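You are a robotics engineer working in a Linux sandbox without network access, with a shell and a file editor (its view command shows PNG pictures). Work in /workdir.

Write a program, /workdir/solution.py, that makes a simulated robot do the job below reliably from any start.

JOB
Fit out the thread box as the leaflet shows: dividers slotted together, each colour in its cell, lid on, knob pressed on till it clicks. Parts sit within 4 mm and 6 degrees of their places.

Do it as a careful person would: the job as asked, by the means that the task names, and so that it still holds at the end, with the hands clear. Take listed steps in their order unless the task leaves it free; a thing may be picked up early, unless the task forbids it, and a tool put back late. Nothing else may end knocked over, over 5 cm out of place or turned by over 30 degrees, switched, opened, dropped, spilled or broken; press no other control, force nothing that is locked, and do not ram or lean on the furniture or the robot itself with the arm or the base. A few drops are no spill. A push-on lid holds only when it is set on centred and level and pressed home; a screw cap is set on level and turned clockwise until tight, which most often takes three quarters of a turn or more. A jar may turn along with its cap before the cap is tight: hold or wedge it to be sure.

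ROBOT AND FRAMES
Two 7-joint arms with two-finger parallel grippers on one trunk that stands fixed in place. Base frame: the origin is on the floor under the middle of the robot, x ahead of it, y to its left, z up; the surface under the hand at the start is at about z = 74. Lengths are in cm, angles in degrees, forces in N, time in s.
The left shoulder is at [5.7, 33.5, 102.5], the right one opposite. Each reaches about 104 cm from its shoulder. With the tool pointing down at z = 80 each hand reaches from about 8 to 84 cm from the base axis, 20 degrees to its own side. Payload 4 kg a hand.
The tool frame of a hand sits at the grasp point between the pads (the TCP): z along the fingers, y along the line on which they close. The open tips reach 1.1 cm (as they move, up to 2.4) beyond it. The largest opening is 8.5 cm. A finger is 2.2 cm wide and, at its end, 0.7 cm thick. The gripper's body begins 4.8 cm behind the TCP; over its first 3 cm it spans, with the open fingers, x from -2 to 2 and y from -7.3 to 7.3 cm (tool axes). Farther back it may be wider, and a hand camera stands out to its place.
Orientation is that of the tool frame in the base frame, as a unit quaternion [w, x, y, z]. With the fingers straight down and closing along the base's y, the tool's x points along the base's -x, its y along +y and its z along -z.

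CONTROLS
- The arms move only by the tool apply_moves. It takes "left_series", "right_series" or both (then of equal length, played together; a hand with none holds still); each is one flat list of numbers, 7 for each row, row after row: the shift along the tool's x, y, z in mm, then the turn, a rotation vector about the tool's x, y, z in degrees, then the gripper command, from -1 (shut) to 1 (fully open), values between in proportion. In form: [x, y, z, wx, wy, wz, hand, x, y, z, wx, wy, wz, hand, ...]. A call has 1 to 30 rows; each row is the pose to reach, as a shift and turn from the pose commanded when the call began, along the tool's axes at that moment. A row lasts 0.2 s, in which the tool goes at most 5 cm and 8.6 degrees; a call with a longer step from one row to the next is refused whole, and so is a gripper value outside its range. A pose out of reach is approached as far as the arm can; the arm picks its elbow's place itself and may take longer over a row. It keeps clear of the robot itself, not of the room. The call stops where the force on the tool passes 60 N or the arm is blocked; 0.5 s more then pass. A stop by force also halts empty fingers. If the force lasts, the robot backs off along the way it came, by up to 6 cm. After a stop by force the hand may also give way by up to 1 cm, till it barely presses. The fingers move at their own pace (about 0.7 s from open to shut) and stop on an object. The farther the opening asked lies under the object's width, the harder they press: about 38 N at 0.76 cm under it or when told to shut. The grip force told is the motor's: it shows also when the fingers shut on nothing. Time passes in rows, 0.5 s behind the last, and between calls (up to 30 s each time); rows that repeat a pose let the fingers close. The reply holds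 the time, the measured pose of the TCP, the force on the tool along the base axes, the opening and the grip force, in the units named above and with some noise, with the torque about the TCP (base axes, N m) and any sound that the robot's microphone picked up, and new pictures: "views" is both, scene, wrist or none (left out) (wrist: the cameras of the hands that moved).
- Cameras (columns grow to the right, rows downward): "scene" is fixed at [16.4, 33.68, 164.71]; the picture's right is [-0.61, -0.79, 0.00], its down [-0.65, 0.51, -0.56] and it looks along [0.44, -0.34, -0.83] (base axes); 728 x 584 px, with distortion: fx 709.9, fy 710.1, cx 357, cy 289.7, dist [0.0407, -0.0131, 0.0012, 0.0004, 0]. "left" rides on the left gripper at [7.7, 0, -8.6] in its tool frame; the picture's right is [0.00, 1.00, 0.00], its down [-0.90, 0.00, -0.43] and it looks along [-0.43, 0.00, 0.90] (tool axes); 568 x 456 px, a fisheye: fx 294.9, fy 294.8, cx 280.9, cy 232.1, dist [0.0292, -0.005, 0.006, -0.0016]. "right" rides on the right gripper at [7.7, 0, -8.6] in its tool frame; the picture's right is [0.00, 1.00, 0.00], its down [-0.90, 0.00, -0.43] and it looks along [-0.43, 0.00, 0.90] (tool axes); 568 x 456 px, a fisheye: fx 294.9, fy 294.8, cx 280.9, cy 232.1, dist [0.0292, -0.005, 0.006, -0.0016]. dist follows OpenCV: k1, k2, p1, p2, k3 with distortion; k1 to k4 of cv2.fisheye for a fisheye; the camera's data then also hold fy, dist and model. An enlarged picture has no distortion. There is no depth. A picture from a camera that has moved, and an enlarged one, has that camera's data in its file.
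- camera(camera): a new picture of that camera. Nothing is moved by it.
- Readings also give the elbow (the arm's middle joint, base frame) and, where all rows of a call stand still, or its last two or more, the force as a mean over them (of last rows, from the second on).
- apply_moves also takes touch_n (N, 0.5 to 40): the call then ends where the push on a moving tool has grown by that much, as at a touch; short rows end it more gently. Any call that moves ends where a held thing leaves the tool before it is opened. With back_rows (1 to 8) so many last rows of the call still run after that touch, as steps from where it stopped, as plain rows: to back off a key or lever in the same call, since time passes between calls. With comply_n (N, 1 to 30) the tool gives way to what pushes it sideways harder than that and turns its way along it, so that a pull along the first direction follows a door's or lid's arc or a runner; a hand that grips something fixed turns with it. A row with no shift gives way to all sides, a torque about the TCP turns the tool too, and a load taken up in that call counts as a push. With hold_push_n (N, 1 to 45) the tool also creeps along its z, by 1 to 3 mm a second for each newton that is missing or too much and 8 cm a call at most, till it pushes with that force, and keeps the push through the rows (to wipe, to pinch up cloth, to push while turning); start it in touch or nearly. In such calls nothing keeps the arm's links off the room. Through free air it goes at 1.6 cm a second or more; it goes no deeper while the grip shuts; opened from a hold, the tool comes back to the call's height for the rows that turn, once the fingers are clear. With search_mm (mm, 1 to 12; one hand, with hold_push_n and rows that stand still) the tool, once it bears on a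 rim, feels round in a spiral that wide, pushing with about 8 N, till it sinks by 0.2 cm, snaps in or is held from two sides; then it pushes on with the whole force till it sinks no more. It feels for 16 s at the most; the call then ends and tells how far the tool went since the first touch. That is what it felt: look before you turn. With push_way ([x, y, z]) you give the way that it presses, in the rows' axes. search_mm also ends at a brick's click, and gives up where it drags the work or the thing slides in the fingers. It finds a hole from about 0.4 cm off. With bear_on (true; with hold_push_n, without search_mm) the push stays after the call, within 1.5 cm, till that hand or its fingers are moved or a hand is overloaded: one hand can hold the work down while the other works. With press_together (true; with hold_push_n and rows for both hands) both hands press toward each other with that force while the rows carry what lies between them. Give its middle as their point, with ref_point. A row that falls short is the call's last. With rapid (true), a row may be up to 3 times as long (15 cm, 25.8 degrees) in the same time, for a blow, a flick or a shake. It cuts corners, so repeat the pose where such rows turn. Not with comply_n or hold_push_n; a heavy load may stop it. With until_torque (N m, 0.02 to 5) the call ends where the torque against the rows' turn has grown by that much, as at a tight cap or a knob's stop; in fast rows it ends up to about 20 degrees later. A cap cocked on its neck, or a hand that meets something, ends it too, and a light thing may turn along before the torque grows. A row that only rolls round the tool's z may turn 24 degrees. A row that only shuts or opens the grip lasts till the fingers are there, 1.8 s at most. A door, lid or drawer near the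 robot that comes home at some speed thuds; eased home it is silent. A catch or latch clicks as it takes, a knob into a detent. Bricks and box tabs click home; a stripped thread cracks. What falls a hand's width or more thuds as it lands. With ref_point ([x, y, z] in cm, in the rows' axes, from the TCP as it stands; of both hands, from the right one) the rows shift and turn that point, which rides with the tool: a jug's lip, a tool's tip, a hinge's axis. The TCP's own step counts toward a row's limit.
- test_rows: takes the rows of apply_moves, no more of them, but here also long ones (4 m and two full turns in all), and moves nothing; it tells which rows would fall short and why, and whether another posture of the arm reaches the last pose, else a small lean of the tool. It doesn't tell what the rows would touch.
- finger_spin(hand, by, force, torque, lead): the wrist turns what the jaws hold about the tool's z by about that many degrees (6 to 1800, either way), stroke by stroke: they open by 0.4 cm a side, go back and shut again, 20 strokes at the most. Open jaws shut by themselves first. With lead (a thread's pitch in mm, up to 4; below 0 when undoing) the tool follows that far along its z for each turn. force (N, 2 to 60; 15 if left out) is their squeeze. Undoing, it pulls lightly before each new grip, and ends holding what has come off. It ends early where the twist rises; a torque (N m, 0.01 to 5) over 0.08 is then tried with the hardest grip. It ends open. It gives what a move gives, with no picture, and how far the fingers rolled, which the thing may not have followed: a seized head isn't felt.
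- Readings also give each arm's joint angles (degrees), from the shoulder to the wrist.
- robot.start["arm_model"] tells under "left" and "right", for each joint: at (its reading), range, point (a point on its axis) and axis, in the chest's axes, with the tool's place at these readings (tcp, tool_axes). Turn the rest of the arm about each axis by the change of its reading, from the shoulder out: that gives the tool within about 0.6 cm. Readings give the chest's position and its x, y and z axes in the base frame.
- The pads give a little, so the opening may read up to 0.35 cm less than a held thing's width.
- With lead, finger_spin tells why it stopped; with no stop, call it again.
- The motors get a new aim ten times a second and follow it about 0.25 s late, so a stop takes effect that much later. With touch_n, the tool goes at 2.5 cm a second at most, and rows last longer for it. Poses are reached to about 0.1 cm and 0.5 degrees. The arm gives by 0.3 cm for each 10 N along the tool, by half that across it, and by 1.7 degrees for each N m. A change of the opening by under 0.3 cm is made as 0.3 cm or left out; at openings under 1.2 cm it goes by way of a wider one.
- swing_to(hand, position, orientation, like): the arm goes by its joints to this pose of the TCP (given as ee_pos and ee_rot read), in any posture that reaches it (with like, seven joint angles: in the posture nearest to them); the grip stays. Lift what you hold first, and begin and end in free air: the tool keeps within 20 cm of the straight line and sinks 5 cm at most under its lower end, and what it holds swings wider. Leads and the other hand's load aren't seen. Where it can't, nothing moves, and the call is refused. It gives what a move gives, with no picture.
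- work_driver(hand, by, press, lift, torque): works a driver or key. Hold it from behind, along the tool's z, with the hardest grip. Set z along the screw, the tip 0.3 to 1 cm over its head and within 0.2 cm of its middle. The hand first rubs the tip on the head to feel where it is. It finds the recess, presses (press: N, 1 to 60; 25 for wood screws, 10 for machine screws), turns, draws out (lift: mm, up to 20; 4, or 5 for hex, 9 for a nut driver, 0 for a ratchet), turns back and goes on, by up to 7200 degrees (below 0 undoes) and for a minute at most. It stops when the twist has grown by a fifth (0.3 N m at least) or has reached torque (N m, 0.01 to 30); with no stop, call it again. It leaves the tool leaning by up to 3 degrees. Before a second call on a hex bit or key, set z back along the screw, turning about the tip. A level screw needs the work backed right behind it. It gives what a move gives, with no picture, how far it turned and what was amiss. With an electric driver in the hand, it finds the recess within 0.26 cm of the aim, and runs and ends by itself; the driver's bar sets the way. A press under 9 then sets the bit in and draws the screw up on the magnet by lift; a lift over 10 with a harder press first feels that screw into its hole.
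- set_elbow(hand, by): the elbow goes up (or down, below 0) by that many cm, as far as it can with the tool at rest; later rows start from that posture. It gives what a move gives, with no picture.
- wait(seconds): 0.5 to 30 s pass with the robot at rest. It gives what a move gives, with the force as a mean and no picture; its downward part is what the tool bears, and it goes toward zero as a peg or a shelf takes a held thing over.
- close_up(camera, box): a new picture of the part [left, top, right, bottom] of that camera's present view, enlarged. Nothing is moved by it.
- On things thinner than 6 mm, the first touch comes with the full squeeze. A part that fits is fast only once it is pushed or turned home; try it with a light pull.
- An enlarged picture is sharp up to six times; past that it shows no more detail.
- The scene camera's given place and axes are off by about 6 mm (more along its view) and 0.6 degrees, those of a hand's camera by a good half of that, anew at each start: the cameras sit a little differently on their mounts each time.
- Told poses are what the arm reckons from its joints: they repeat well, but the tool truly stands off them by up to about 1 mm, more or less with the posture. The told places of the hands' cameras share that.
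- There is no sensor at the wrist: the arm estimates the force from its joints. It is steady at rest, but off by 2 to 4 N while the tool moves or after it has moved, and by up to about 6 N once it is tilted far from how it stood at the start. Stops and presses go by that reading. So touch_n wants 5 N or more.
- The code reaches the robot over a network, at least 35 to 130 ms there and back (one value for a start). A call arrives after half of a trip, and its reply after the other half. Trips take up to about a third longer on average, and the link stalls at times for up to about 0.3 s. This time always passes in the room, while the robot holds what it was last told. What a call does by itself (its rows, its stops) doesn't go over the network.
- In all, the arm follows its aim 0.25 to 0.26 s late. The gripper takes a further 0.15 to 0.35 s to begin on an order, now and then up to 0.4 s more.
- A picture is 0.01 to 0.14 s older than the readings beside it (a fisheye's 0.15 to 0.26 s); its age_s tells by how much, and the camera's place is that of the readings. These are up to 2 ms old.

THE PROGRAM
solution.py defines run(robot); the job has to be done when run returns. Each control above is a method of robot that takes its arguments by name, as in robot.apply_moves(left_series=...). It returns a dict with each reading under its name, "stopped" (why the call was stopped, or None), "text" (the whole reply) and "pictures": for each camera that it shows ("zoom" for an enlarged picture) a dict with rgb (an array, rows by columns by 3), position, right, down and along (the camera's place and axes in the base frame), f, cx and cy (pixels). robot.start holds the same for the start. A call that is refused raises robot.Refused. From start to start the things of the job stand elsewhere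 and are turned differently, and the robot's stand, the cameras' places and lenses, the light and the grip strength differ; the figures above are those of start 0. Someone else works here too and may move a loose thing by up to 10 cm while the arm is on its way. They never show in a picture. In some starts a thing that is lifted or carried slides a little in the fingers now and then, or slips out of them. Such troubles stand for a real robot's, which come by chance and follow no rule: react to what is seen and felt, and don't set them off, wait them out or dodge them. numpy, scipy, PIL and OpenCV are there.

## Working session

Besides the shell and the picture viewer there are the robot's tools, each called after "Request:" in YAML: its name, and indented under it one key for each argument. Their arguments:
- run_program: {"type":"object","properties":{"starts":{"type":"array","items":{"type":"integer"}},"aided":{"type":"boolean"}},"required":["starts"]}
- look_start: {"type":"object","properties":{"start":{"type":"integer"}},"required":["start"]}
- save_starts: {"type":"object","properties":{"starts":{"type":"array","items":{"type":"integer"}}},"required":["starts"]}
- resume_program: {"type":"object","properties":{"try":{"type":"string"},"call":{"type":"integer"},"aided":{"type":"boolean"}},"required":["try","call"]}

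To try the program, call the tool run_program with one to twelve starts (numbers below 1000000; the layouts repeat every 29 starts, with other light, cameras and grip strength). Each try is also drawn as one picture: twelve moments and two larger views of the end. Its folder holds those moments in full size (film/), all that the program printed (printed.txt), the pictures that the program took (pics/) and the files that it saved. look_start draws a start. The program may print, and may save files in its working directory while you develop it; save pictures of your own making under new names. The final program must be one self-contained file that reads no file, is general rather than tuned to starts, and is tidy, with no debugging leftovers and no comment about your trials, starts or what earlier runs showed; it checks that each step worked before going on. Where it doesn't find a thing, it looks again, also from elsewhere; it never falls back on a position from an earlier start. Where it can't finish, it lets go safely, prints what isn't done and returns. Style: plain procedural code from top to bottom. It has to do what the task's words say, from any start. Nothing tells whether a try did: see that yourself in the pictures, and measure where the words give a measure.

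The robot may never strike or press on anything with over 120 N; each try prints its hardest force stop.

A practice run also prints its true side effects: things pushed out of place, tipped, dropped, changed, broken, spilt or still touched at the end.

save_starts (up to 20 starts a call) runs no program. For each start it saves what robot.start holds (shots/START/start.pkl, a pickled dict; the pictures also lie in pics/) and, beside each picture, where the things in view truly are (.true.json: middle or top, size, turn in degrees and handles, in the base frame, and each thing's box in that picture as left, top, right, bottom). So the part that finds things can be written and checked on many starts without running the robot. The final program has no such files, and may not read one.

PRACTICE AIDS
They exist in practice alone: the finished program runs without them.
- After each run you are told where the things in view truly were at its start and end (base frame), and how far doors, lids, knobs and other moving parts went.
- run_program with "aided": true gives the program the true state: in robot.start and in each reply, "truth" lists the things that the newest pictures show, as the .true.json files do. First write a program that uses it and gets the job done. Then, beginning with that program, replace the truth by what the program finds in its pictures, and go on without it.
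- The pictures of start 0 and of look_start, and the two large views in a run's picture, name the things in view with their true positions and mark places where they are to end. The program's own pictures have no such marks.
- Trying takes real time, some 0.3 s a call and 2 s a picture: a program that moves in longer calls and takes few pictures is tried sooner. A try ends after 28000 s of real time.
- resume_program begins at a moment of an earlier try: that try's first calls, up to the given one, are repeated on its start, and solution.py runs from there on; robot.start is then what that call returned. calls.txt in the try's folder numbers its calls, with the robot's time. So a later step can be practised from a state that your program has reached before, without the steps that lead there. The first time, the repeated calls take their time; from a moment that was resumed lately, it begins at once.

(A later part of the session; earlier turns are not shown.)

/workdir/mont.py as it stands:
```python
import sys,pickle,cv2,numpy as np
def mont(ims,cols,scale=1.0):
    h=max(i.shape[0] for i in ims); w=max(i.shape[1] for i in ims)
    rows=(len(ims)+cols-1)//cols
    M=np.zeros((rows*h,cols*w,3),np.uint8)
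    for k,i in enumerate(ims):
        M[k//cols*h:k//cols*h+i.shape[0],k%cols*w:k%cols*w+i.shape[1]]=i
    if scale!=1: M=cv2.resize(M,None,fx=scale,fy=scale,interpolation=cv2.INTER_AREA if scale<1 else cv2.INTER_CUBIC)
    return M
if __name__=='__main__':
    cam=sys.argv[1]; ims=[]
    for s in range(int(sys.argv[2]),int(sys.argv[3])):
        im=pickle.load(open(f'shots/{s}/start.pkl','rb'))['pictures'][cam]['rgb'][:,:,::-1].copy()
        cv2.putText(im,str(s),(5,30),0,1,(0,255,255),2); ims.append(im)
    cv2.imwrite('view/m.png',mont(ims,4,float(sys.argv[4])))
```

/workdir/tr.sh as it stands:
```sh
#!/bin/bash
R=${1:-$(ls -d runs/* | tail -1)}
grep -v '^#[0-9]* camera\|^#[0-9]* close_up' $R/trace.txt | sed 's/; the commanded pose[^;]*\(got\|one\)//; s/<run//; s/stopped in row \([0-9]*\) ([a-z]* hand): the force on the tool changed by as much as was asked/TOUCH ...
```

```bash
cd /workdir && cat src/c_shapes.py src/d_vision.py
```

```text
# ---------------------------------------------------------------- shapes
# A solid is (pose, half sizes, is_drum); an edge sample is a point followed by the edge's direction.

def block(middle, half):
    return frame(middle), np.array(half, float), False


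def drum(radius, low, high):
    return frame((0, 0, (low + high) / 2)), np.array([radius, radius, (high - low) / 2]), True


def link(a, b, half_width, half_thickness):
    a, b = np.array(a, float), np.array(b, float)
    along = unit(b - a)
    axes = np.stack([X, np.cross(along, X), along], 1)
    return frame((a + b) / 2, axes), np.array([half_width, half_thickness, np.linalg.norm(b - a) / 2 + 0.6]), False


def placed(solids, T):
    return [(T @ pose, half, is_drum) for pose, half, is_drum in solids]


def all_round(solid):
    return [copy for quarter in range(4) for copy in placed([solid], frame(R=turn(Z * 90 * quarter)))]


def line(a, b, spacing=0.4):
    a, b = np.array(a, float), np.array(b, float)
    count = max(1, round(np.linalg.norm(b - a) / spacing))
    shares = (np.arange(count)[:, None] + 0.5) / count
    return np.hstack([a + shares * (b - a), np.tile(unit(b - a), (count, 1))])


def path(corners, spacing=0.4):
    return np.vstack([line(a, b, spacing) for a, b in zip(corners, corners[1:])])


def oblong(x, y, z, spacing=0.6):
    return path([(x, y, z), (-x, y, z), (-x, -y, z), (x, -y, z), (x, y, z)], spacing)


def circle(radius, z, count=32):
    a = np.linspace(0, 2 * np.pi, count, endpoint=False)
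    return np.stack([radius * np.cos(a), radius * np.sin(a), z + 0 * a, -np.sin(a), np.cos(a), 0 * a], 1)


def mirrored(edges, *axes):
    for axis in axes:
        edges = np.vstack([edges, edges * np.tile(1 - 2 * axis, 2)])
    return edges


def guide_edges():
    ribs = [path([(7.9, 2.7 + s * 0.65, 5.45), (7.3, 2.7 + s * 0.65, 5.45), (7.3, 2.7 + s * 0.65, 2.2)], 0.3) for s in (1, -1)]
    slots = [line((7.3, 2.7 + s * 0.24, 4.8), (7.3, 2.7 + s * 0.24, 2.2), 0.3) for s in (1, -1)]
    return mirrored(np.vstack(ribs + slots), X, Y)


def slot_edges():
    corners = [(2.15, 1.8), (2.46, 1.3), (2.46, 0), (2.94, 0), (2.94, 1.3), (3.25, 1.8)]
    return mirrored(path([(x, 0.2, z) for x, z in corners], 0.25), X, Y)


def divider_edges():
    rim = np.vstack([line((0, 0.2, 1.8), (2.1, 0.2, 1.8), 0.5), line((3.3, 0.2, 1.8), (7.5, 0.2, 1.8), 0.5),
                     line((0, 0.2, -1.8), (2.1, 0.2, -1.8), 0.5), line((3.3, 0.2, -1.8), (7.5, 0.2, -1.8), 0.5),
                     line((7.8, 0.2, -1.5), (7.8, 0.2, 1.5), 0.25)])
    ends = mirrored(line((7.75, -0.2, 1.6), (7.75, 0.2, 1.6), 0.1), X, Z)
    backs = line((2.3, 0.2, -1.8), (3.1, 0.2, -1.8), 0.2)
    return np.vstack([mirrored(np.vstack([rim, backs]), X, Y), ends, slot_edges()])


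# The box and the lid have their origin under the middle, the other things in it.
# "barrels" are round sides, whose outline depends on where they are seen from.
SHAPES = {
    "box": dict(
        solids=[block((0, 0, 1), (9.5, 9.5, 1))] + all_round(block((8.12, 0, 3.6), (0.22, 8.34, 1.6)))
        + all_round(block((8, 0, 5.4), (0.1, 8.1, 0.2))),
        edges=np.vstack([oblong(7.9, 7.9, 5.6), oblong(8.34, 8.34, 5.2), oblong(7.9, 7.9, 2.03), oblong(8.36, 8.36, 2.03),
                         oblong(9.5, 9.5, 2), guide_edges()]),
        barrels=[]),
    "lid": dict(
        solids=all_round(block((8.8, 0, 3.2), (0.2, 9, 3.2))) + all_round(block((8.3, 0, 6.3), (0.7, 9, 0.12)))
        + [drum(0.9, 6.3, 6.5), drum(0.25, 6.5, 7.2)],
        edges=np.vstack([oblong(9, 9, 6.44), oblong(7.6, 7.6, 6.44), oblong(9, 9, 0), circle(0.9, 6.5)]),
        barrels=[]),
    "divider": dict(solids=[block((0, 0, 0), (7.8, 0.2, 1.8))], edges=divider_edges(), barrels=[]),
    "reel": dict(
        solids=[drum(1.6, -2.9, 2.9), drum(1.75, 2.6, 2.85), drum(1.75, -2.85, -2.6)],
        edges=mirrored(np.vstack([circle(1.42, 2.9, 40), circle(1.73, 2.8, 24), circle(1.67, 2.6, 24)]), Z),
        barrels=[(1.6, -2.4, 2.4)]),
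    "knob": dict(
        solids=[drum(1.13, -0.12, 1.03), drum(0.65, -1.1, -0.12)],
        edges=np.vstack([circle(1.14, 1.02), circle(1.16, -0.1), circle(0.65, -1.1, 16)]),
        barrels=[(1.2, 0.0, 0.9), (0.65, -1.05, -0.15)]),
}


def solids_of(things):
    return [solid for thing in things for solid in placed(SHAPES[thing["kind"]]["solids"], thing["pose"])]


def edges_of(thing, eye):
    """Edge samples of a thing in the base frame, for a camera at eye."""
    shape, pose = SHAPES[thing["kind"]], thing["pose"]
    eye = carry(inverse(pose), eye)
    if thing["kind"] == "divider" and abs(unit(eye)[1]) < 0.11:      # edge on, only its flutes show
        return shape["edges"][:0]
    parts = [shape["edges"]]
    for radius, low, high in shape["barrels"]:
        spread = np.arccos(min(radius / np.hypot(eye[0], eye[1]), 1))
        for a in np.arctan2(eye[1], eye[0]) + np.array([spread, -spread]):
            foot = radius * np.array([np.cos(a), np.sin(a), 0])
            parts.append(line(foot + low * Z, foot + high * Z, 0.25))
    edges = np.vstack(parts)
    return np.hstack([carry(pose, edges[:, :3]), edges[:, 3:] @ pose[:3, :3].T])


def tip_reach(opening):
    """How far the fingertips stand beyond the TCP."""
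    return 0.94 * np.sqrt(5.7 ** 2 - (opening / 2 - 0.5) ** 2) - 2.93


def finger_solids(opening):
    tip, half = tip_reach(opening), opening / 2
    solids = [block((0, 0, -6), (2, 3, 1.3))]
    for s in (1, -1):
        solids += [block((0, s * (half + 0.35), tip - 1.88), (1.1, 0.35, 1.88)),
                   block((0, s * (half + 1.05), tip - 2.6), (0.73, 0.35, 1.95)),
                   link((0, s * 1.3, -8), (0, s * (half + 0.8), tip - 4.8), 2.0, 0.7),
                   link((0, s * (half + 1), tip - 4.9), (0, s * (half + 2.7), tip - 5.1), 0.75, 0.6),
                   link((0, s * (half + 2.7), tip - 5.1), (0, s * (6.1 + 0.08 * opening), -6.6 - 0.28 * opening), 0.75, 0.65)]
    return solids


def hand_solids(opening):
    return finger_solids(opening) + [drum(4.1, -16, -7), drum(4.3, -34, -16), block((-4.4, 0, -10.4), (1.3, 2, 2.2)),
                                     block((8.2, 0, -10.4), (1.9, 1.5, 1.3)), block((5.7, 0, -15), (2.4, 4.8, 2.8))]


@functools.lru_cache(None)
def hand_points(opening):
    """Points on the hand's surface, in the tool frame."""
    found = []
    for pose, half, is_drum in hand_solids(opening):
        points = grid(*(np.linspace(-h, h, int(2 * h / np.clip(half.max() / 3, 0.6, 2)) + 2) for h in half))
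        points = points[(abs(points) > half - 1e-6).any(1)]
        if is_drum:
            points[:, :2] = unit(points[:, :2]) * abs(points[:, :2]).max(1, keepdims=True)
        found.append(carry(pose, points))
    return np.vstack(found)


def in_solids(solids, points):
    """The points in each solid's own frame, with the solids' half sizes and which of them are drums."""
    poses, halves, drums = (np.array(column) for column in zip(*solids))
    return (points - poses[:, None, :3, 3]) @ poses[:, :3, :3], halves[:, None], drums


def distance_to(solids, points):
    """Signed distance from each point to the nearest solid."""
    out, halves, drums = in_solids(solids, points)
    out = abs(out)
    out[drums, :, 0], out[drums, :, 1] = np.hypot(out[drums, :, 0], out[drums, :, 1]), -9
    out -= halves
    return (np.linalg.norm(np.maximum(out, 0), axis=-1) + np.minimum(out.max(-1), 0)).min(0)


def hidden(solids, eye, points, margin):
    """Which points the solids, grown by margin, hide from the eye."""
    start, halves, drums = in_solids(solids, points)
    way, halves = in_solids(solids, eye[None])[0] - start, halves + margin
    with np.errstate(all="ignore"):
        near, far = -halves / abs(way) - start / way, halves / abs(way) - start / way
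        a, d = start[drums, :, :2], way[drums, :, :2]
        dd, ad = (d * d).sum(-1), (a * d).sum(-1)
        root = np.sqrt(ad ** 2 - dd * ((a * a).sum(-1) - halves[drums, :, 0] ** 2))
        near[drums, :, :2], far[drums, :, :2] = ((-ad - root) / dd)[..., None], ((root - ad) / dd)[..., None]
        return (np.maximum(near.max(-1), 0) < np.minimum(far.min(-1), 1)).any(0)


# ---------------------------------------------------------------- pictures

def edge_field(rgb):
    """Per pixel, a complex number: twice the direction across the edge there, and how clear that is (0 to 1)."""
    logs = np.log(cv2.GaussianBlur(rgb, (0, 0), 0.8) + 15)
    slope = ((cv2.Sobel(logs, -1, 1, 0) + 1j * cv2.Sobel(logs, -1, 0, 1)) ** 2).sum(-1) / 64
    return slope / (abs(slope) + cv2.GaussianBlur(abs(slope), (0, 0), 2.5) + 0.035 ** 2)


def lens_of(data):
    return dict(focal=np.array([data["f"], data.get("fy", data["f"])]), middle=np.array([data["cx"], data["cy"]]),
                bend=data.get("dist"), size=np.array(data["rgb"].shape[1::-1]))


def picture_from(data, hand):
    """A hand camera's picture, with the camera's pose and what the hands hid when it was taken."""
    rgb = data["rgb"].astype(np.float32)
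    told = frame(carry(tool(hand), LENS[:3, 3]), np.stack([data["right"], data["down"], data["along"]], 1))
    hands = placed(finger_solids(gap(hand)), tool(hand)) + placed(hand_solids(gap(OTHER[hand])), tool(OTHER[hand]))
    return dict(lens_of(data), hand=hand, told=told, camera=told @ state["mount"][hand], hands=hands, rgb=rgb, field=edge_field(rgb))


def eye_of(picture):
    return picture["camera"][:3, 3]


def project(picture, points):
    points = carry(inverse(picture["camera"]), points)
    off = np.linalg.norm(points[..., :2], axis=-1, keepdims=True) + 1e-9
    angle = np.minimum(np.arctan2(off, points[..., 2:]), 1.3)
    bent = np.tan(angle) if picture["bend"] is None else angle * np.polyval([*picture["bend"][::-1], 1], angle ** 2)
    return points[..., :2] * bent / off * picture["focal"] + picture["middle"]


def sample(image, pixels):
    spots = pixels.astype(np.float32).reshape(len(pixels), -1, 2)
    values = cv2.remap(image, spots, None, cv2.INTER_LINEAR, borderMode=cv2.BORDER_REPLICATE)
    return values.reshape(pixels.shape[:-1] + image.shape[2:])


def seen(picture, points, solids=()):
    """Which points the picture shows, given the hands in front of it and these solids."""
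    pixels = project(picture, points)
    shown = (pixels > 4).all(1) & (pixels < picture["size"] - 5).all(1)
    shown &= unit(points - eye_of(picture)) @ picture["camera"][:3, 2] > 0.52
    for blockers, margin in ((picture["hands"], 0.2), (solids, -0.04)):
        if len(blockers) and shown.any():
            shown[shown] = ~hidden(blockers, eye_of(picture), points[shown], margin)
    return shown


def seen_edges(picture, thing, others):
    edges = edges_of(thing, eye_of(picture))
    near = [other for other in others if other is not thing and np.linalg.norm(place(other) - place(thing)) < 22]
    return edges[seen(picture, edges[:, :3], solids_of([thing] + near))]


def across(picture, edges):
    """Pixel places of edge samples, and the unit normals of the edges there."""
    pixels = project(picture, edges[..., :3])
    along = unit(project(picture, edges[..., :3] + 0.02 * edges[..., 3:]) - pixels)
    return pixels, np.stack([-along[..., 1], along[..., 0]], -1)


def agreement(picture, pixels, normals):
    """How clearly the picture shows edges with these normals at these pixels (-1 to 1)."""
    column, row = np.moveaxis(np.clip(np.rint(pixels), 0, picture["size"] - 1).astype(int), -1, 0)
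    return (picture["field"][row, column] * (normals[..., 0] - 1j * normals[..., 1]) ** 2).real


def best_shift(picture, pixels, normals, reach):
    """The shift of all these edge samples together, by up to reach pixels, that suits the picture best."""
    steps = np.arange(-round(reach), round(reach) + 1)
    shifts = grid(steps, steps)
    merit = agreement(picture, pixels + shifts[:, None], normals).mean(1)
    return shifts[np.argmax(merit * (1 - 0.15 * (shifts ** 2).sum(1) / (reach + 1) ** 2))]


def nearest_edges(picture, pixels, normals, reach):
    """For each sample: the offset along its normal to the likeliest edge, and how clear that edge is (0 to 1)."""
    offsets = np.arange(-reach - 1.5, reach + 1.6, 0.5)
    spots = pixels[:, None] + offsets[:, None] * normals[:, None]
    along = np.stack([normals[:, 1], -normals[:, 0]], -1)[:, None]
    colours = sum(sample(picture["rgb"], spots + k * along) for k in (-1.5, -0.5, 0.5, 1.5)) / 4
    slope = np.linalg.norm(colours[:, 3:] + colours[:, 2:-1] - colours[:, 1:-2] - colours[:, :-3], axis=-1) / 2
    offsets = offsets[:-3] + 0.75
    contrast = slope / (colours.mean((1, 2))[:, None] + 40)
    peak = (slope[:, 1:-1] >= slope[:, :-2]) & (slope[:, 1:-1] > slope[:, 2:])
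    merit = peak * np.sqrt(contrast[:, 1:-1]) * np.exp(-(offsets[1:-1] / reach) ** 2)
    rows, best = np.arange(len(pixels)), merit.argmax(1) + 1
    before, at, after = slope[rows, best - 1], slope[rows, best], slope[rows, best + 1]
    fine = np.clip(0.25 * (after - before) / (2 * at - before - after + 1e-6), -0.25, 0.25)
    clear = contrast[rows, best] ** 2
    return offsets[best] + fine, peak.any(1) * clear / (clear + 0.06 ** 2)


# ---------------------------------------------------------------- fitting things to pictures
# A thing is a dict: its kind, its pose, and how far that pose may be off ("play": three shifts and
# three turns, along the base's axes or along the thing's "axes").

def place(thing):
    return thing["pose"][:3, 3]


def edge_equations(picture, thing, others, search):
    """Edge points of a thing, how each moves across its edge per cm (pixels), its offset (pixels) and its weight."""
    edges = seen_edges(picture, thing, others)
    if len(edges) < 12:
        return None
    points, (pixels, normals) = edges[:, :3], across(picture, edges)
    scale = picture["focal"][0] / np.linalg.norm(points.mean(0) - eye_of(picture))
    shift = best_shift(picture, pixels, normals, search * scale) if search else np.zeros(2)
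    offsets, weights = nearest_edges(picture, pixels + shift, normals, round(np.clip(0.14 * scale, 2, 4)))
    weights *= 0.2 + np.clip(agreement(picture, pixels + shift + offsets[:, None] * normals, normals), 0, 1)
    slopes = np.stack([((project(picture, points + 0.01 * axis) - pixels) * normals).sum(1) / 0.01 for axis in (X, Y, Z)], 1)
    return points, slopes, offsets + normals @ shift, weights


def levers(points, slopes, origin, axes):
    return np.hstack([slopes @ axes, np.radians(np.cross(points - origin, slopes)) @ axes])


def fit(things, pictures, others=(), searches=(0.5, 0, 0), free=()):
    """Adjust the things' poses, and the cameras of the hands named as free, till edges and pictures agree."""
    first, cameras = [thing["pose"] for thing in things], [picture["camera"] for picture in pictures]
    play = np.concatenate([thing["play"] for thing in things] + [MOUNT_PLAY * (1 if hand in free else 1e-5) for hand in SIDE])
    total, column = np.zeros((len(things) + 2, 6)), dict(zip(SIDE, (-2, -1)))
    for search in searches:
        rows, offsets, weights = [], [], []
        for picture, (i, thing) in itertools.product(pictures, enumerate(things)):
            found = edge_equations(picture, thing, [*things, *others], search)
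            if found:
                camera, row = picture["camera"], np.zeros((len(found[0]), *total.shape))
                row[:, i] = levers(*found[:2], place(thing), thing.get("axes", np.eye(3)))
                row[:, column[picture["hand"]]] = -levers(*found[:2], camera[:3, 3], camera[:3, :3])
                rows.append(row.reshape(len(row), -1) * play)
                offsets.append(found[2])
                weights.append(found[3])
        if not rows:
            return
        rows, offsets, weights = np.vstack(rows), np.concatenate(offsets), np.concatenate(weights)
        step = np.zeros(len(play))
        for width in (8, 3, 1.5, 1) if search else (1.5, 1, 0.7):
            weighed = rows.T * (0.5 * weights / (1 + ((offsets - rows @ step) / width) ** 2))
            step = np.linalg.solve(weighed @ rows + np.eye(len(play)), weighed @ offsets - total.ravel() / play)
        total += (step * play).reshape(-1, 6)
        for thing, pose, change in zip(things, first, total):
            axes = thing.get("axes", np.eye(3))
            thing["pose"] = frame(pose[:3, 3] + axes @ change[:3], turn(axes @ change[3:]) @ pose[:3, :3])
        for picture, camera in zip(pictures, cameras):
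            picture["camera"] = nudged(camera, total[column[picture["hand"]]])


def evidence(thing, pictures, others=()):
    """How well the pictures show the thing's edges where they should be: about 0 for nothing, 0.5 for a clear sight."""
    marks = [agreement(picture, *across(picture, seen_edges(picture, thing, others))) for picture in pictures]
    marks = np.concatenate(marks)
    return marks.sum() / (len(marks) + 20)


def plane_field(pictures, low, high, z, step):
    """The edges that the pictures agree on in a level plane, as in edge_field; rows run along y, columns along x."""
    xs, ys = (np.arange(a + 1.5 * step, b, 4 * step) for a, b in zip(low, high))
    points = grid(ys, xs, [z])[:, [1, 0, 2]]
    total, count = 0, 0.6
    for picture in pictures:
        steep = np.clip(unit(eye_of(picture) - points)[:, 2] - 0.5, 0, 0.4) / 0.4
        layers = np.column_stack([project(picture, points), steep * seen(picture, points)])
        layers = cv2.resize(layers.reshape(len(ys), len(xs), 3).astype(np.float32), None, fx=4, fy=4)
        total = total + layers[..., 2] * edge_field(sample(picture["rgb"], layers[..., :2]))
        count = count + layers[..., 2]
    return total / count


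def scan(pictures, low, high, z, outline, yaws, step=0.15, blur=1.0):
    """Where a flat outline shows in a level plane: a list of (x, y, yaw), the best first."""
    field = plane_field(pictures, low, high, z, step)
    layers = [cv2.GaussianBlur(part.astype(np.float32), (0, 0), blur) for part in (field.real, field.imag)]
    half = int(np.linalg.norm(outline[:, :2], axis=1).max() / step) + 2
    merits = []
    for yaw in yaws:
        R = turn(Z * yaw)
        (column, row, _), along = np.rint(R @ outline[:, :3].T / step).astype(int) + half, R @ outline[:, 3:].T
        kernel = np.zeros((2 * half + 1,) * 2, np.complex64)
        np.add.at(kernel, (row, column), -(along[0] + 1j * along[1]) ** 2 / len(outline))
        merits.append(sum(cv2.filter2D(layer, -1, np.ascontiguousarray(part), borderType=cv2.BORDER_CONSTANT)
                          for layer, part in zip(layers, (kernel.real, kernel.imag))))
    merit, which = np.max(merits, 0), np.argmax(merits, 0)
    rows, columns = np.nonzero((merit == cv2.dilate(merit, np.ones((round(2 / step),) * 2))) & (merit > 0.07))
    peaks = sorted(zip(-merit[rows, columns], rows, columns))
    return [(low[0] + column * step, low[1] + row * step, yaws[which[row, column]]) for _, row, column in peaks]
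```

```bash
cd /workdir && cat src/e_find.py; cat vt.py w4.py
```

```text
# ---------------------------------------------------------------- telling things by their colour
# A tint is (log red/green, log blue/green, log brightness), taken relative to the wood of the box's floor.

THREAD = {"red": (0.89, 0.17, -0.6), "orange": (0.45, -0.51, -0.3), "yellow": (0.05, -0.92, -0.2),
          "green": (-0.88, -0.31, -0.6), "blue": (-0.71, 0.84, -0.5), "purple": (0.32, 1.07, -0.5),
          "pink": (0.35, 0.5, 0.0), "white": (-0.12, 0.21, 0.2), "black": (-0.16, 0.34, -1.1)}
TINT = {"box": (0.2, -0.3), "lid": (-0.4, 0.46), "knob": (0.22, -0.22), "divider": (-0.09, 0.19)}


def tints(picture, points):
    red, green, blue = np.log(sample(picture["rgb"], project(picture, points)) + 4).T
    return np.stack([red - green, blue - green, (red + green + blue) / 3], 1) - state["wood"][picture["hand"]]


def patch_tint(picture, thing, points, normals, others):
    """The tint of a patch of the thing's surface, as far as it faces the camera; NaN where it doesn't show."""
    points, normals = carry(thing["pose"], points), normals @ thing["pose"][:3, :3].T
    facing = np.sum(unit(eye_of(picture) - points) * normals, 1)
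    points = points[(facing > 0.35) & (facing + normals[:, 2] > 0.4 + 0.9 * (normals[:, 2].max() > 0.5))]
    if len(points):
        points = points[seen(picture, points, solids_of([thing] + [other for other in others if other is not thing]))]
    return np.median(tints(picture, points), 0) if len(points) > 2 else np.full(3, np.nan)


def round_patch(ends, sides):
    """Points and normals on a round thing: rings on its ends as (radius, z), and bands round it as (radius, z)."""
    rings = [(circle(radius, z, 16), Z * np.sign(z)) for radius, z in ends] + [(circle(radius, z, 24), None) for radius, z in sides]
    normals = [np.cross(ring[:, 3:], Z) if normal is None else np.tile(normal, (len(ring), 1)) for ring, normal in rings]
    return np.vstack([ring[:, :3] for ring, _ in rings]), np.vstack(normals)


def tint_of(thing, pictures, others):
    """A thing's tint over all pictures; a reel's brightness is counted against its own wooden rim."""
    if thing["kind"] == "reel":
        patches = [round_patch([(0.8, 2.9), (0.8, -2.9)], [(1.6, z) for z in (-1.5, -0.5, 0.5, 1.5)]),
                   round_patch([(1.58, 2.9), (1.58, -2.9)], [(1.75, 2.73), (1.75, -2.73)])]
    elif thing["kind"] == "knob":
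        patches = [round_patch([(0.8, 1.03), (0.95, -0.12), (0.45, -1.1)], [(1.14, 0.3), (1.14, 0.6)])]
    elif thing["kind"] == "divider":
        faces = grid([-7, -6, -5, -4, -1, 0, 1, 4, 5, 6, 7], [0.2, -0.2], [-1.3, 0, 1.3])
        patches = [(faces, np.sign(faces * Y))]
    else:
        band = oblong(7.9, 7.9, 4.5) if thing["kind"] == "box" else oblong(8.3, 8.3, 6.45)
        patches = [(band[:, :3], np.cross(Z, band[:, 3:]) if thing["kind"] == "box" else np.tile(Z, (len(band), 1)))]
    found = np.array([[patch_tint(picture, thing, *patch, others) for patch in patches] for picture in pictures])
    found = found[:, 0] - found[:, -1] * [0, 0, 1]
    found = found[np.isfinite(found).all(1)]
    return np.median(found, 0) if len(found) else np.full(3, 9.0)


def tint_misfit(name, tint):
    if name in THREAD:
        return np.linalg.norm((tint - THREAD[name]) * [1, 1, 0.35])
    return (3 if "divider" in name else 2) * np.linalg.norm(tint[:2] - TINT[kind_of(name)])


def learn_wood(pictures):
    """Take the box's floor as the reference for each camera's colours."""
    box = state["things"]["box"]
    floor = grid(range(-6, 7, 2), range(-6, 7, 2), [2])
    for hand in SIDE:
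        found = np.array([patch_tint(picture, box, floor, np.tile(Z, (len(floor), 1)), []) for picture in pictures if picture["hand"] == hand])
        if np.isfinite(found).any():
            state["wood"][hand] = state["wood"][hand] + np.nanmedian(found, 0)


def label_marks(pictures, box):
    """For each good view of the box's front: how clearly a dark blue plate ends on both sides where the label would."""
    marks = []
    for picture in pictures:
        patches = [grid(side * np.array(xs), [-9.5], [0.7, 1, 1.3]) for side in (1, -1) for xs in ((2.5, 2.8, 3.1), (3.9, 4.2, 4.5))]
        normals = np.tile(-Y, (9, 1))
        found = np.array([patch_tint(picture, box, patch, normals, state["things"].values()) for patch in patches])
        if np.isfinite(found).all():
            marks.append(((found[0::2] - found[1::2]) @ [-1, 1, -0.5]).min())
    return marks


def map_ground(pictures):
    """The height of the ground on a centimetre grid: the green table, or else a board."""
    xs, ys = (np.arange(a, b) for a, b in zip(*AREA))
    points, votes = grid(xs, ys, [TABLE + BOARD / 2]), 0
    for picture in pictures:
        shown = seen(picture, points, solids_of(state["things"].values()))
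        votes = votes + shown * np.where(tints(picture, points)[:, 0] < -0.25, 1, -0.7)
    table = cv2.erode((votes > 0).reshape(len(xs), len(ys)).astype(np.uint8), np.ones((3, 3)))
    state["ground"] = TABLE + BOARD * (1.0 - table)


def ground_at(points):
    row, column = np.clip(np.rint(points[:, :2] - AREA[0]), 0, np.array(state["ground"].shape) - 1).astype(int).T
    return state["ground"][row, column]


# ---------------------------------------------------------------- finding things

RESTING = np.array([0.5, 0.5, 0.02, 0.1, 0.1, 3])        # play of a thing that rests on a known floor
UPRIGHT = np.array([0.8, 0.8, 0.5, 1.6, 1.6, 3])         # of one that stands at some height
LOOSE = np.array([0.8, 0.8, 0.5, 8, 8, 8])               # of one that may lie anyhow
AREA = (28, -62), (92, 62)
FLOORS = [TABLE + z for z in (0, BOARD, 2, 5.6, 8.45)]   # table, boards, the box's floor, the dividers' tops, the lid on the box
DIVIDERS = ["first lower divider", "second lower divider", "first upper divider", "second upper divider"]
NAMES = ["box", "lid", *THREAD, *DIVIDERS, "knob"]
CLEAR = {"box": 0.24, "lid": 0.3, "reel": 0.24, "divider": 0.2, "knob": 0.18}     # least evidence for a thing
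RESTS = {"box": {0: 0}, "lid": {}, "reel": {0: 2.9, 90: 1.75, 180: 2.9},          # tilt at rest: height over the floor
         "knob": {0: 1.1, 60: 1.1, 90: 1.2, 180: 1.05}, "divider": {0: 1.8, 90: 0.2, 180: 1.8}}


def kind_of(name):
    return "reel" if name in THREAD else name.split()[-1]


def tipped(yaw, tilt):
    return turn(Z * yaw) @ turn(Y * tilt)


def tilt_of(thing):
    return angle_between(thing["pose"][:3, 2], Z)


def stands(thing):
    tilt = tilt_of(thing)
    return tilt < 8 or (tilt > 172 and thing["kind"] != "knob")


def guesses(kind, lying, pictures, low, high, floor):
    """Rough poses in which a thing of this kind may stand, or lie, on a floor of that height within the bounds."""
    def peaks(z, outline, yaws, number, **options):
        found = scan(pictures, low, high, floor + z, outline, yaws, **options)
        solids = solids_of(state["things"].values())
        return [peak for peak in found[:80] if not solids or distance_to(solids, np.array([[*peak[:2], floor + z - 0.3]]))[0] > 0.6][:number]

    if kind in ("box", "lid"):
        z, inner, outer = (5.6, 7.9, 8.3) if kind == "box" else (6.4, 7.6, 9)
        rim = np.vstack([oblong(inner, inner, 0, 0.3), oblong(outer, outer, 0, 0.3)])
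        return [frame((x, y, floor), tipped(yaw + quarter, 0)) for x, y, yaw in peaks(z, rim, range(0, 90, 2), 2, step=0.25)
                for quarter in ((0, 90) if kind == "box" else (0,))]
    if kind == "divider" and lying:
        return [frame((x, y, floor + 0.2), turn(Z * (yaw + half)) @ turn(X * 90))
                for x, y, yaw in peaks(0.4, oblong(7.8, 1.8, 0, 0.15), range(0, 180, 2), 4) for half in (0, 180)]
    if kind == "divider":
        beyond = line((8.2, 0.2, 0), (10.5, 0.2, 0), 0.15)[:, [0, 1, 2, 4, 3, 5]]      # crosswise: the strip must end
        strip = np.vstack([oblong(7.8, 0.2, 0, 0.15), mirrored(np.vstack([beyond, line((7.8, 0, 0), (7.8, 0.2, 0), 0.04)]), X, Y)])
        return [frame((x, y, floor + 1.8), tipped(yaw, flip))
                for x, y, yaw in peaks(3.6, strip, np.arange(0, 180, 1.5), 14) for flip in (0, 180)]
    if kind == "reel" and lying:
        return [frame((x, y, floor + z), tipped(yaw, tilt))
                for x, y, yaw in peaks(2, oblong(2.7, 1.7, 0, 0.2), range(0, 180, 10), 8, step=0.2, blur=1.3)
                for z, tilt in ((1.75, 90), (3.2, 45), (3.2, 135))]
    if kind == "reel":
        end = np.vstack([circle(1.42, 0, 48), circle(1.75, 0, 24)])
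        return [frame((x, y, floor + 2.9)) for x, y, _ in peaks(5.8, end, [0], 11, step=0.12)]
    attitudes = [(0, 0)] + lying * ([(0, 180)] + [(yaw, tilt) for yaw in range(0, 360, 45) for tilt in (60, 90)])
    return [frame((x, y, floor + 1.1), tipped(*attitude))
            for x, y, _ in peaks(1.4, circle(1.22, 0, 40), [0], 3 if lying else 6, step=0.12) for attitude in attitudes]


def settle(thing):
    """Where a thing nearly rests on one of the floors, put it exactly so and narrow its play."""
    tilt, axis, small = tilt_of(thing), thing["pose"][:3, 2], thing["kind"] == "knob"
    for (rest, height), floor in itertools.product(RESTS[thing["kind"]].items(), FLOORS):
        if abs(tilt - rest) < (14 if small else 5) and abs(place(thing)[2] - height - floor) < 0.3:
            upright = turn(unit(np.cross(Z, axis)) * (rest - tilt)) @ thing["pose"][:3, :3]
            thing.update(pose=frame((*place(thing)[:2], floor + height), upright), play=RESTING)
            return


def candidates(kind, lying, pictures, low, high, floors):
    """Things of this kind that the pictures show besides the known ones, the clearest first."""
    known, found = list(state["things"].values()), []
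    for floor in floors:
        for pose in guesses(kind, lying, pictures, low, high, floor):
            thing = dict(kind=kind, pose=pose, play=UPRIGHT if kind == "lid" else LOOSE if lying else RESTING)
            fit([thing], pictures, known, searches=(1, 0.5, 0.3, 0, 0) if lying else (0.6, 0.3, 0))
            settle(thing)
            fit([thing], pictures, known, searches=(0,))
            thing["evidence"] = evidence(thing, pictures, known)
            if thing["evidence"] > CLEAR[kind] and place(thing)[2] > TABLE - 0.3:
                found.append(thing)
    return sorted(found, key=lambda thing: -thing["evidence"])


def overlap(thing, others):
    """Whether the thing's core lies in one of the others."""
    reach = {"reel": 1.5 * Z, "divider": 6 * X, "knob": 0.4 * Z}.get(thing["kind"], 8.1 * X + 4 * Z)
    core = carry(thing["pose"], [reach, 0 * reach, -reach] if thing["kind"] not in ("box", "lid") else [reach])
    return bool(others) and distance_to(solids_of(others), core).min() < 0.4


def misfit(name, thing, pictures):
    """How badly a found thing suits the name, by its colour and by which way up a divider stands."""
    if "tint" not in thing:
        thing["tint"] = tint_of(thing, pictures, state["things"].values())
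    wrong_way_up = "divider" in name and stands(thing) and (tilt_of(thing) < 90) != ("lower" in name)
    return tint_misfit(name, thing["tint"]) + wrong_way_up


def search(names, pictures, low, high, floors, attitudes=(False, True)):
    """Look for the named things that are not known yet, standing or else lying, and note those that are found."""
    things = state["things"]
    for kind, lying in itertools.product(dict.fromkeys(map(kind_of, names)), attitudes):
        wanted = [name for name in names if name not in things and kind_of(name) == kind]
        if not wanted or (lying and kind in ("box", "lid")):
            continue
        found = []
        for thing in candidates(kind, lying, pictures, low, high, floors[:1] if kind == "box" else floors):
            if not overlap(thing, found + list(things.values())) and min(misfit(name, thing, pictures) for name in wanted) < 0.5:
                found.append(thing)
        costs = np.array([[min(misfit(name, thing, pictures), 1) - 2 * thing["evidence"] for thing in found] for name in wanted])
        for row, column in zip(*linear_sum_assignment(costs)):
            if misfit(wanted[row], found[column], pictures) < 0.5:
                things[wanted[row]] = found[column]


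def calibrate(pictures):
    """Learn from the box, the lid and the reels how the cameras sit on their mounts and how they show colours."""
    things = state["things"]
    boxes = [dict(kind="box", pose=pose, play=RESTING) for pose in guesses("box", False, pictures, *AREA, TABLE)[::2]]
    if boxes:
        fit([min(boxes, key=lambda box: misfit("box", box, pictures) > 0.6)], pictures, searches=(0.9, 0.5, 0.3, 0), free=SIDE)
    search(["box"], pictures, *AREA, FLOORS[:1])
    if "box" not in things:
        return
    learn_wood(pictures)
    search(["lid", *THREAD], pictures, *AREA, FLOORS[:2])
    for name in THREAD.keys() & things.keys():
        things[name]["play"] = UPRIGHT if stands(things[name]) else LOOSE
    for _ in range(2):
        fit(list(things.values()), pictures, searches=(0.4, 0.2, 0, 0), free=SIDE)
        for thing in things.values():
            settle(thing)
    state["mount"].update({picture["hand"]: inverse(picture["told"]) @ picture["camera"] for picture in pictures})
# offline helpers for vision tests
import sys,pickle,glob,time,cv2,numpy as np
from mont import mont
def load(*names):
    g={}
    for n in names: exec(compile(open(f'src/{n}.py').read(),f'src/{n}.py','exec'),g)
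    return g
def pics_of(g,L):
    P=[]
    for l in L:
        h=l['hand']; x,y,z,w=g['Rotation'].from_matrix(l['tool'][:3,:3]).as_quat()
        g['state']['reply']={h+'_ee_rot':(w,x,y,z),h+'_ee_pos':l['tool'][:3,3],h+'_finger_gap':l['gap']}; o=g['OTHER'][h]; g['state']['reply'].update({o+'_ee_rot':(0,1,0,0),o+'_ee_pos':(34,31*g['SIDE'][o],106),o+'_finger_gap':8.5})
        P.append(g['picture_from'](l['pic'],h))
    return P
def survey_log(s):
    return pickle.load(open(sorted(glob.glob(f'runs/*_start{s}/log.pkl'))[-1],'rb'))
def truth_of(L):
    T={}
    for l in L:
        for t in l['truth'] or []: T[t['name']+(str(round(t['centre'][0])) if 'div' in t['name'] else '')]=t
    return T
def overlay(g,p,things,others=(),sc=2,gam=.7):
    im=(255*(p['rgb'][:,:,::-1]/255)**gam).astype(np.uint8); im=cv2.resize(im,None,fx=sc,fy=sc,interpolation=cv2.INTER_CUBIC)
    for t in things:
        E=g['seen_edges'](p,t,[*things,*others])
        for u in g['project'](p,E[:,:3]): cv2.circle(im,tuple(np.round(((u+.5)*sc-.5)*16).astype(int).tolist()),10,(0,0,255),-1,cv2.LINE_AA,4)
    return im
def crop(g,p,things,c,half=4.5,size=260,others=(),draw=True):
    u=g['project'](p,np.array([c],float))[0]; r=half*p['focal'][0]/np.linalg.norm(g['eye_of'](p)-c); s=size/2/r
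    M=np.array([[s,0,size/2-s*u[0]],[0,s,size/2-s*u[1]]])
    im=cv2.warpAffine((255*(p['rgb'][:,:,::-1]/255)**.7).astype(np.uint8),M,(size,size),flags=cv2.INTER_CUBIC)
    for t in things if draw else []:
        E=g['seen_edges'](p,t,[*things,*others])
        for v in g['project'](p,E[:,:3]): cv2.circle(im,tuple(np.round((M@[*v,1])*16).astype(int).tolist()),10,(0,0,255),-1,cv2.LINE_AA,4)
    return im
ALL=('a_base','b_motion','c_shapes','d_vision','e_find','f_plan','g_look','h_job')
_R={}
def rec_of(run):
    if run not in _R: _R[run]=pickle.load(open(f'runs/{run}/rec.pkl','rb'))
    return _R[run]
def at(g,run,*ns):
    """restore the state at the first of these pictures and return them"""
    R=rec_of(run); P=[]; files=sorted(glob.glob(f'runs/{run}/pics/*.png')); files=[f for f in files if not f.split('/')[-1].startswith('000')]
    for n in ns[::-1]:
        i,r=next((i,r) for i,r in enumerate(R['rec']) if r['n']==n)
        g['state'].update(pickle.loads(r['state']),reply=r['reply'],ground=R['ground'])
        assert r['hand'] in files[i] or 'zoom' in files[i],(files[i],r['hand'])
        p=g['picture_from'](dict(r['data'],rgb=cv2.imread(files[i])[:,:,::-1].copy()),r['hand']); p['truth']=r['reply'].get('truth'); p['n']=n; P.insert(0,p)
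    return P
def true_thing(g,P,name,near):
    k=g['kind_of'](name); off={'box':2.8,'lid':3.6}.get(k,0)
    C=[v for p in P for v in p['truth'] or [] if (name+' reel'==v['name'] if k=='reel' else k in v['name'] and not(k=='lid' and 'knob' in v['name']))]
    v=min(C,key=lambda v:np.linalg.norm(near-v['centre']))
    return dict(kind=k,pose=g['frame'](np.array(v['centre'])-[0,0,off],g['turn']((0,0,v['yaw']))@g['turn']((v['tilt'],0,0))))
from vt import *
g=load(*ALL); globals().update(g)
ims=[]
for run,n,name in [('017_start5',37,'first lower divider'),('017_start5',39,'first lower divider'),('017_start5',136,'first upper divider')]:
    P=at(g,run,n); t=true_thing(g,P,name,place(state['things'][name])); oth=[v for k,v in state['things'].items() if k not in(name,'box')]
    T=tool('left'); e=max([carry(t['pose'],(s*6,0,0))+1.8*Z for s in(1,-1)],key=lambda p:p@T[:3,0])
    ims.append(np.vstack([crop(g,P[0],[t],place(t)+2*T[:3,0],9,420,oth,draw=False),crop(g,P[0],[t],e,3,420,oth)]))
cv2.imwrite('view/m.png',np.hstack(ims))
```

```bash
cd /workdir && ./tr.sh runs/019_start3 | grep -n "PLAN\|SETBACK\|END" | cut -c1-220
```

```text
53:PLAN first lower divider left cost 2.9 final True from first lower divider [74.98 38.3  76.4 ] y90.0 t0.0 | err[ 0.08  0.1  -0.  ] y-90.0 t0
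81:PLAN second lower divider left cost 1.4 final True from second lower divider [78.78 38.31 76.4 ] y90.0 t0.0 | err[0.08 0.11 0.  ] y-90.0 t0
109:PLAN first upper divider left cost 2.2 final True from first upper divider [82.61 38.32 76.41] y-90.0 t180.0 | err[0.11 0.12 0.01] y-90.0 t180
137:PLAN second upper divider left cost 4.8 final True from second upper divider [86.4  38.31 76.41] y-90.1 t180.0
165:PLAN red left cost 1.8 final True from red [60.8  41.63 77.5 ] y-0.0 t0.0
189:PLAN orange left cost 1.8 final True from orange [66.52 49.08 77.5 ] y0.0 t0.0 | err[ 0.22 -0.02  0.  ] y35.0 t0
212:PLAN yellow left cost 1.1 final True from yellow [59.21 50.17 77.5 ] y-0.0 t0.0 | err[ 0.21 -0.03  0.  ] y-117.0 t0
238:PLAN green right cost 3.0 final True from green [ 59.52 -34.05  76.9 ] y0.0 t0.0 | err[0.02 0.05 0.  ] y-112.0 t0 OLD
252:SETBACK the fingers met something at the green
300:PLAN green right cost 3.0 final True from green [ 59.5 -34.1  76.9] y0.0 t0.0 | err[-0.  0.  0.] y-112.0 t0 OLD
309:SETBACK the fingers met something at the green
356:PLAN green right cost 3.0 final True from green [ 59.51 -34.06  76.9 ] y0.0 t0.0 | err[0.01 0.04 0.  ] y-112.0 t0 OLD
365:SETBACK the fingers met something at the green
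412:PLAN green right cost 3.0 final True from green [ 59.5  -34.03  76.9 ] y0.0 t0.0 | err[-0.    0.07  0.  ] y-112.0 t0 OLD
421:SETBACK the fingers met something at the green
468:PLAN green right cost 3.0 final True from green [ 59.5  -34.06  76.9 ] y0.0 t0.0 | err[0.   0.04 0.  ] y-112.0 t0 OLD
477:SETBACK the fingers met something at the green
481:END 863 s 75 cpu
```

```bash
cd /workdir && ./tr.sh runs/019_start3 | sed -n '228,258p' | cut -c1-330; ls runs/019_start3; cat runs/019_start3/printed.txt
```

```text
#189 t368 set_opening<put l n4  p[64.02, 5.25, 82.54] y-56p-0r0 F[1.1, -0.4, 0.3] g4.55 q[12, 62, -37, 54, 34, 73, 13] e26 d[ 0.1  0.  -2. ][0. 0. 0.]  
#190 t369 rise<put l n3  p[63.97, 5.17, 85.47] y-56p0r0 F[-0.2, -0.8, -0.5] g4.55 q[12, 60, -38, 53, 33, 76, 14] e26 d[-0.5 -0.8  0.1][-0.2 -0.   0. ]  
   refit [191, 192] OK ev0.39 moved0.04 box [70.27  9.65 76.8 ] y169.5 t0.0 | err[-0.03  0.05  0.  ] y170.0 t0
   refit [191, 192] OK ev0.36 moved0.10 yellow [63.98  5.26 78.9 ] y124.5 t0.0 | err[-0.02 -0.04  0.  ] y-113.0 t0
   confirm True True ev0.37 yellow [63.96  5.29 78.9 ] y124.5 t0.0 | err[-0.04 -0.01  0.  ] y-113.0 t0
STEP at 192
STEP at 192
#193 t371 set_opening<open_wide l n4  p[63.98, 5.2, 85.43] y-56p-0r0 F[-0.2, -0.8, -0.3] g8.51 q[12, 60, -38, 52, 33, 76, 14] e26 d[ 0.1  0.3 -0.4][ 0.2  0.  -0. ]  
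#194 t375 travel<watch_box l n18  p[59.68, 17.61, 93.24] y36p-1r15 F[-1.3, -0.7, 1.2] g8.51 q[-8, 36, -29, 85, 7, 51, -54] e37 d[-0.4  0.1  0.6][ 0.  -0.1  0.1]  
#195 t379 travel<watch_box l n18  p[55.79, 29.14, 100.43] y120p-30r-0 F[-0.2, -1.8, 0.4] g8.51 q[-26, 23, -19, 96, -26, 55, -97] e41 d[ 0.4 -0.1  0.3][ 0.2  0.3 -0. ]  
PLAN green right cost 3.0 final True from green [ 59.52 -34.05  76.9 ] y0.0 t0.0 | err[0.02 0.05 0.  ] y-112.0 t0 OLD
#196 t383 set_opening<take r n4  p[55.71, -9.92, 100.42] y-120p-30r-0 F[0.3, -0.2, -1.8] g5.04 q[13, 21, 1, 97, -32, 45, -113] e-30 d[0.  0.1 0.2][ 0.3 -0.4  0. ]  
#197 t385 travel<close_in r n7  p[56.36, -15.27, 97.2] y-94p-22r-18 F[0.8, 0.4, -2.0] g5.04 q[5, 21, -5, 102, -28, 38, -80] e-32 d[-0.2 -0.1  0.4][-0.4 -0.1  0.2]  
#198 t387 travel<close_in r n7  p[57.3, -22.64, 92.58] y-49p1r-28 F[1.1, 0.1, 0.4] g5.04 q[-9, 24, -15, 109, -21, 26, -36] e-36 d[ 0.   0.1 -0.6][0.3 0.3 0. ]  
#199 t388 tuck_elbow<travel r n0 {'by': 15} p[57.32, -22.66, 92.6] y-49p2r-28 F[0.7, 0.4, -0.3] g5.04 q[-9, 24, -15, 109, -21, 26, -36] e-36  
#200 t390 travel<close_in r n7  p[58.19, -29.8, 88.27] y-6p24r-15 F[1.2, -0.1, -1.8] g5.04 q[-20, 29, -23, 114, -4, 12, -3] e-41 d[ 0.   0.  -0.1][-0.3 -0.1  0. ]  
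#201 t392 tuck_elbow<travel r n0 {'by': 15} p[58.18, -29.78, 88.29] y-6p24r-15 F[1.6, 1.2, -1.1] g5.04 q[-12, 28, -11, 114, -29, 14, 20] e-38  
#202 t394 travel<close_in r n7  p[58.78, -34.2, 85.55] y15p30r0 F[0.3, 1.3, -2.2] g5.04 q[-22, 32, -19, 117, -17, 5, 40] e-42 d[ 0.4  0.5 -0.1][-0.1 -0.   0.1]  
#203 t396 tuck_elbow<travel r n0 {'by': 15} p[58.78, -34.22, 85.55] y15p30r0 F[0.8, 0.9, -1.8] g5.04 q[-11, 30, -4, 117, -64, 10, 84] e-38  
   refit [204] OK ev0.40 moved0.09 green [ 59.49 -34.13  76.9 ] y0.0 t0.0 | err[-0.01 -0.03  0.  ] y-112.0 t0
#205 t398 lower<close_in r n8 {'touch_n': 8} p[58.75, -34.42, 83.06] y15p30r-0 F[1.3, -0.5, -0.4] g5.04 q[-20, 35, -16, 118, -69, 3, 92] e-42 d[ 0.3 -0.8  0.8][0.2 0.1 0.1]  
   refit [206] OK ev0.44 moved0.11 green [ 59.55 -34.22  76.9 ] y0.0 t0.0 | err[ 0.05 -0.12  0.  ] y-112.0 t0
#207 t399 close_in<take r n1  p[58.71, -34.32, 82.69] y15p30r0 F[1.7, -1.6, -1.8] g5.04 q[-23, 36, -20, 118, -69, 0, 93] e-43 d[-0.7  1.1 -0.9][-0.2 -0.1  0. ]  
#208 t402 lower<take r n6 {'touch_n': 8} p[59.16, -31.71, 83.37] y17p31r1 F[0.2, -0.4, -2.0] g5.04 q[-23, 36, -26, 118, -68, -5, 92] e-43 d[ 3.8 27.2 27.9][-1.  -1.6  2.1] stopped in row 4 (right hand): the arm was blocked (upper arm on something outside) the right upper arm leant on something, up to 71 N hardest press of base, 
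SETBACK the fingers met something at the green
#209 t403 rise<travel r n2  p[59.14, -31.7, 85.67] y17p31r1 F[0.6, -0.1, -1.1] g5.0 q[-11, 31, -9, 118, -69, 6, 90] e-38 d[-0.2  0.1  0.4][-0.  0.  0.]  hardest press of base, trunk or arm so far: 70 N stops so far: 1
#210 t405 travel<park r n5  p[50.55, -31.28, 94.97] y8p13r-2 F[1.0, -0.5, -1.9] g5.0 q[33, 19, 44, 110, -26, 46, 31] e-26 d[0.3 0.2 0. ][ 0.1 -0.1  0.1]  hardest press of base, trunk or arm so far: 70 N stops so far: 1
#211 t406 travel<park r n5  p[44.01, -30.99, 102.03] y-0p0r-0 F[-0.3, -1.1, -0.5] g5.04 q[42, 14, 49, 100, -11, 71, 10] e-26 d[0.1 0.1 0.3][ 0.  -0.2 -0.2]  hardest press of base, trunk or arm so far: 70 N stops so far: 1
#212 t412 travel<park l n26  p[44.0, 31.0, 102.03] y0p0r0 F[0.3, -0.8, -0.2] g8.51 q[-26, 15, -36, 98, 9, 70, -13] e38 d[0.  0.  0.3][-0.1 -0.2  0.2]  hardest press of base, trunk or arm so far: 70 N stops so far: 1
#213 t416 travel<survey l n15  p[55.61, 23.46, 95.31] y-80p-0r0 F[-0.8, -0.3, -0.3] g8.51 q[-17, 40, -50, 81, 31, 74, 45] e42 d[-0.5 -1.2 -0.9][ 0.1  0.1 -0.3]  hardest press of base, trunk or arm so far: 70 N stops so far: 1
#215 t420 travel<survey l n19  p[35.68, 14.09, 91.04] y-0p25r0 F[0.4, 0.1, -0.4] g8.51 q[26, 10, -25, 134, 50, 30, -92] e31 d[0.2 0.9 0.9][-0.4  0.  -0.3]  hardest press of base, trunk or arm so far: 70 N stops so far: 1
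calls.txt
film
film.png
pics
printed.txt
rec.pkl
solution.py
trace.txt
Setback: the fingers met something at the green.
Setback: the fingers met something at the green.
Setback: the fingers met something at the green.
Setback: the fingers met something at the green.
Setback: the fingers met something at the green.
Not done: green, blue, purple, pink, white, black, lid, knob.
```

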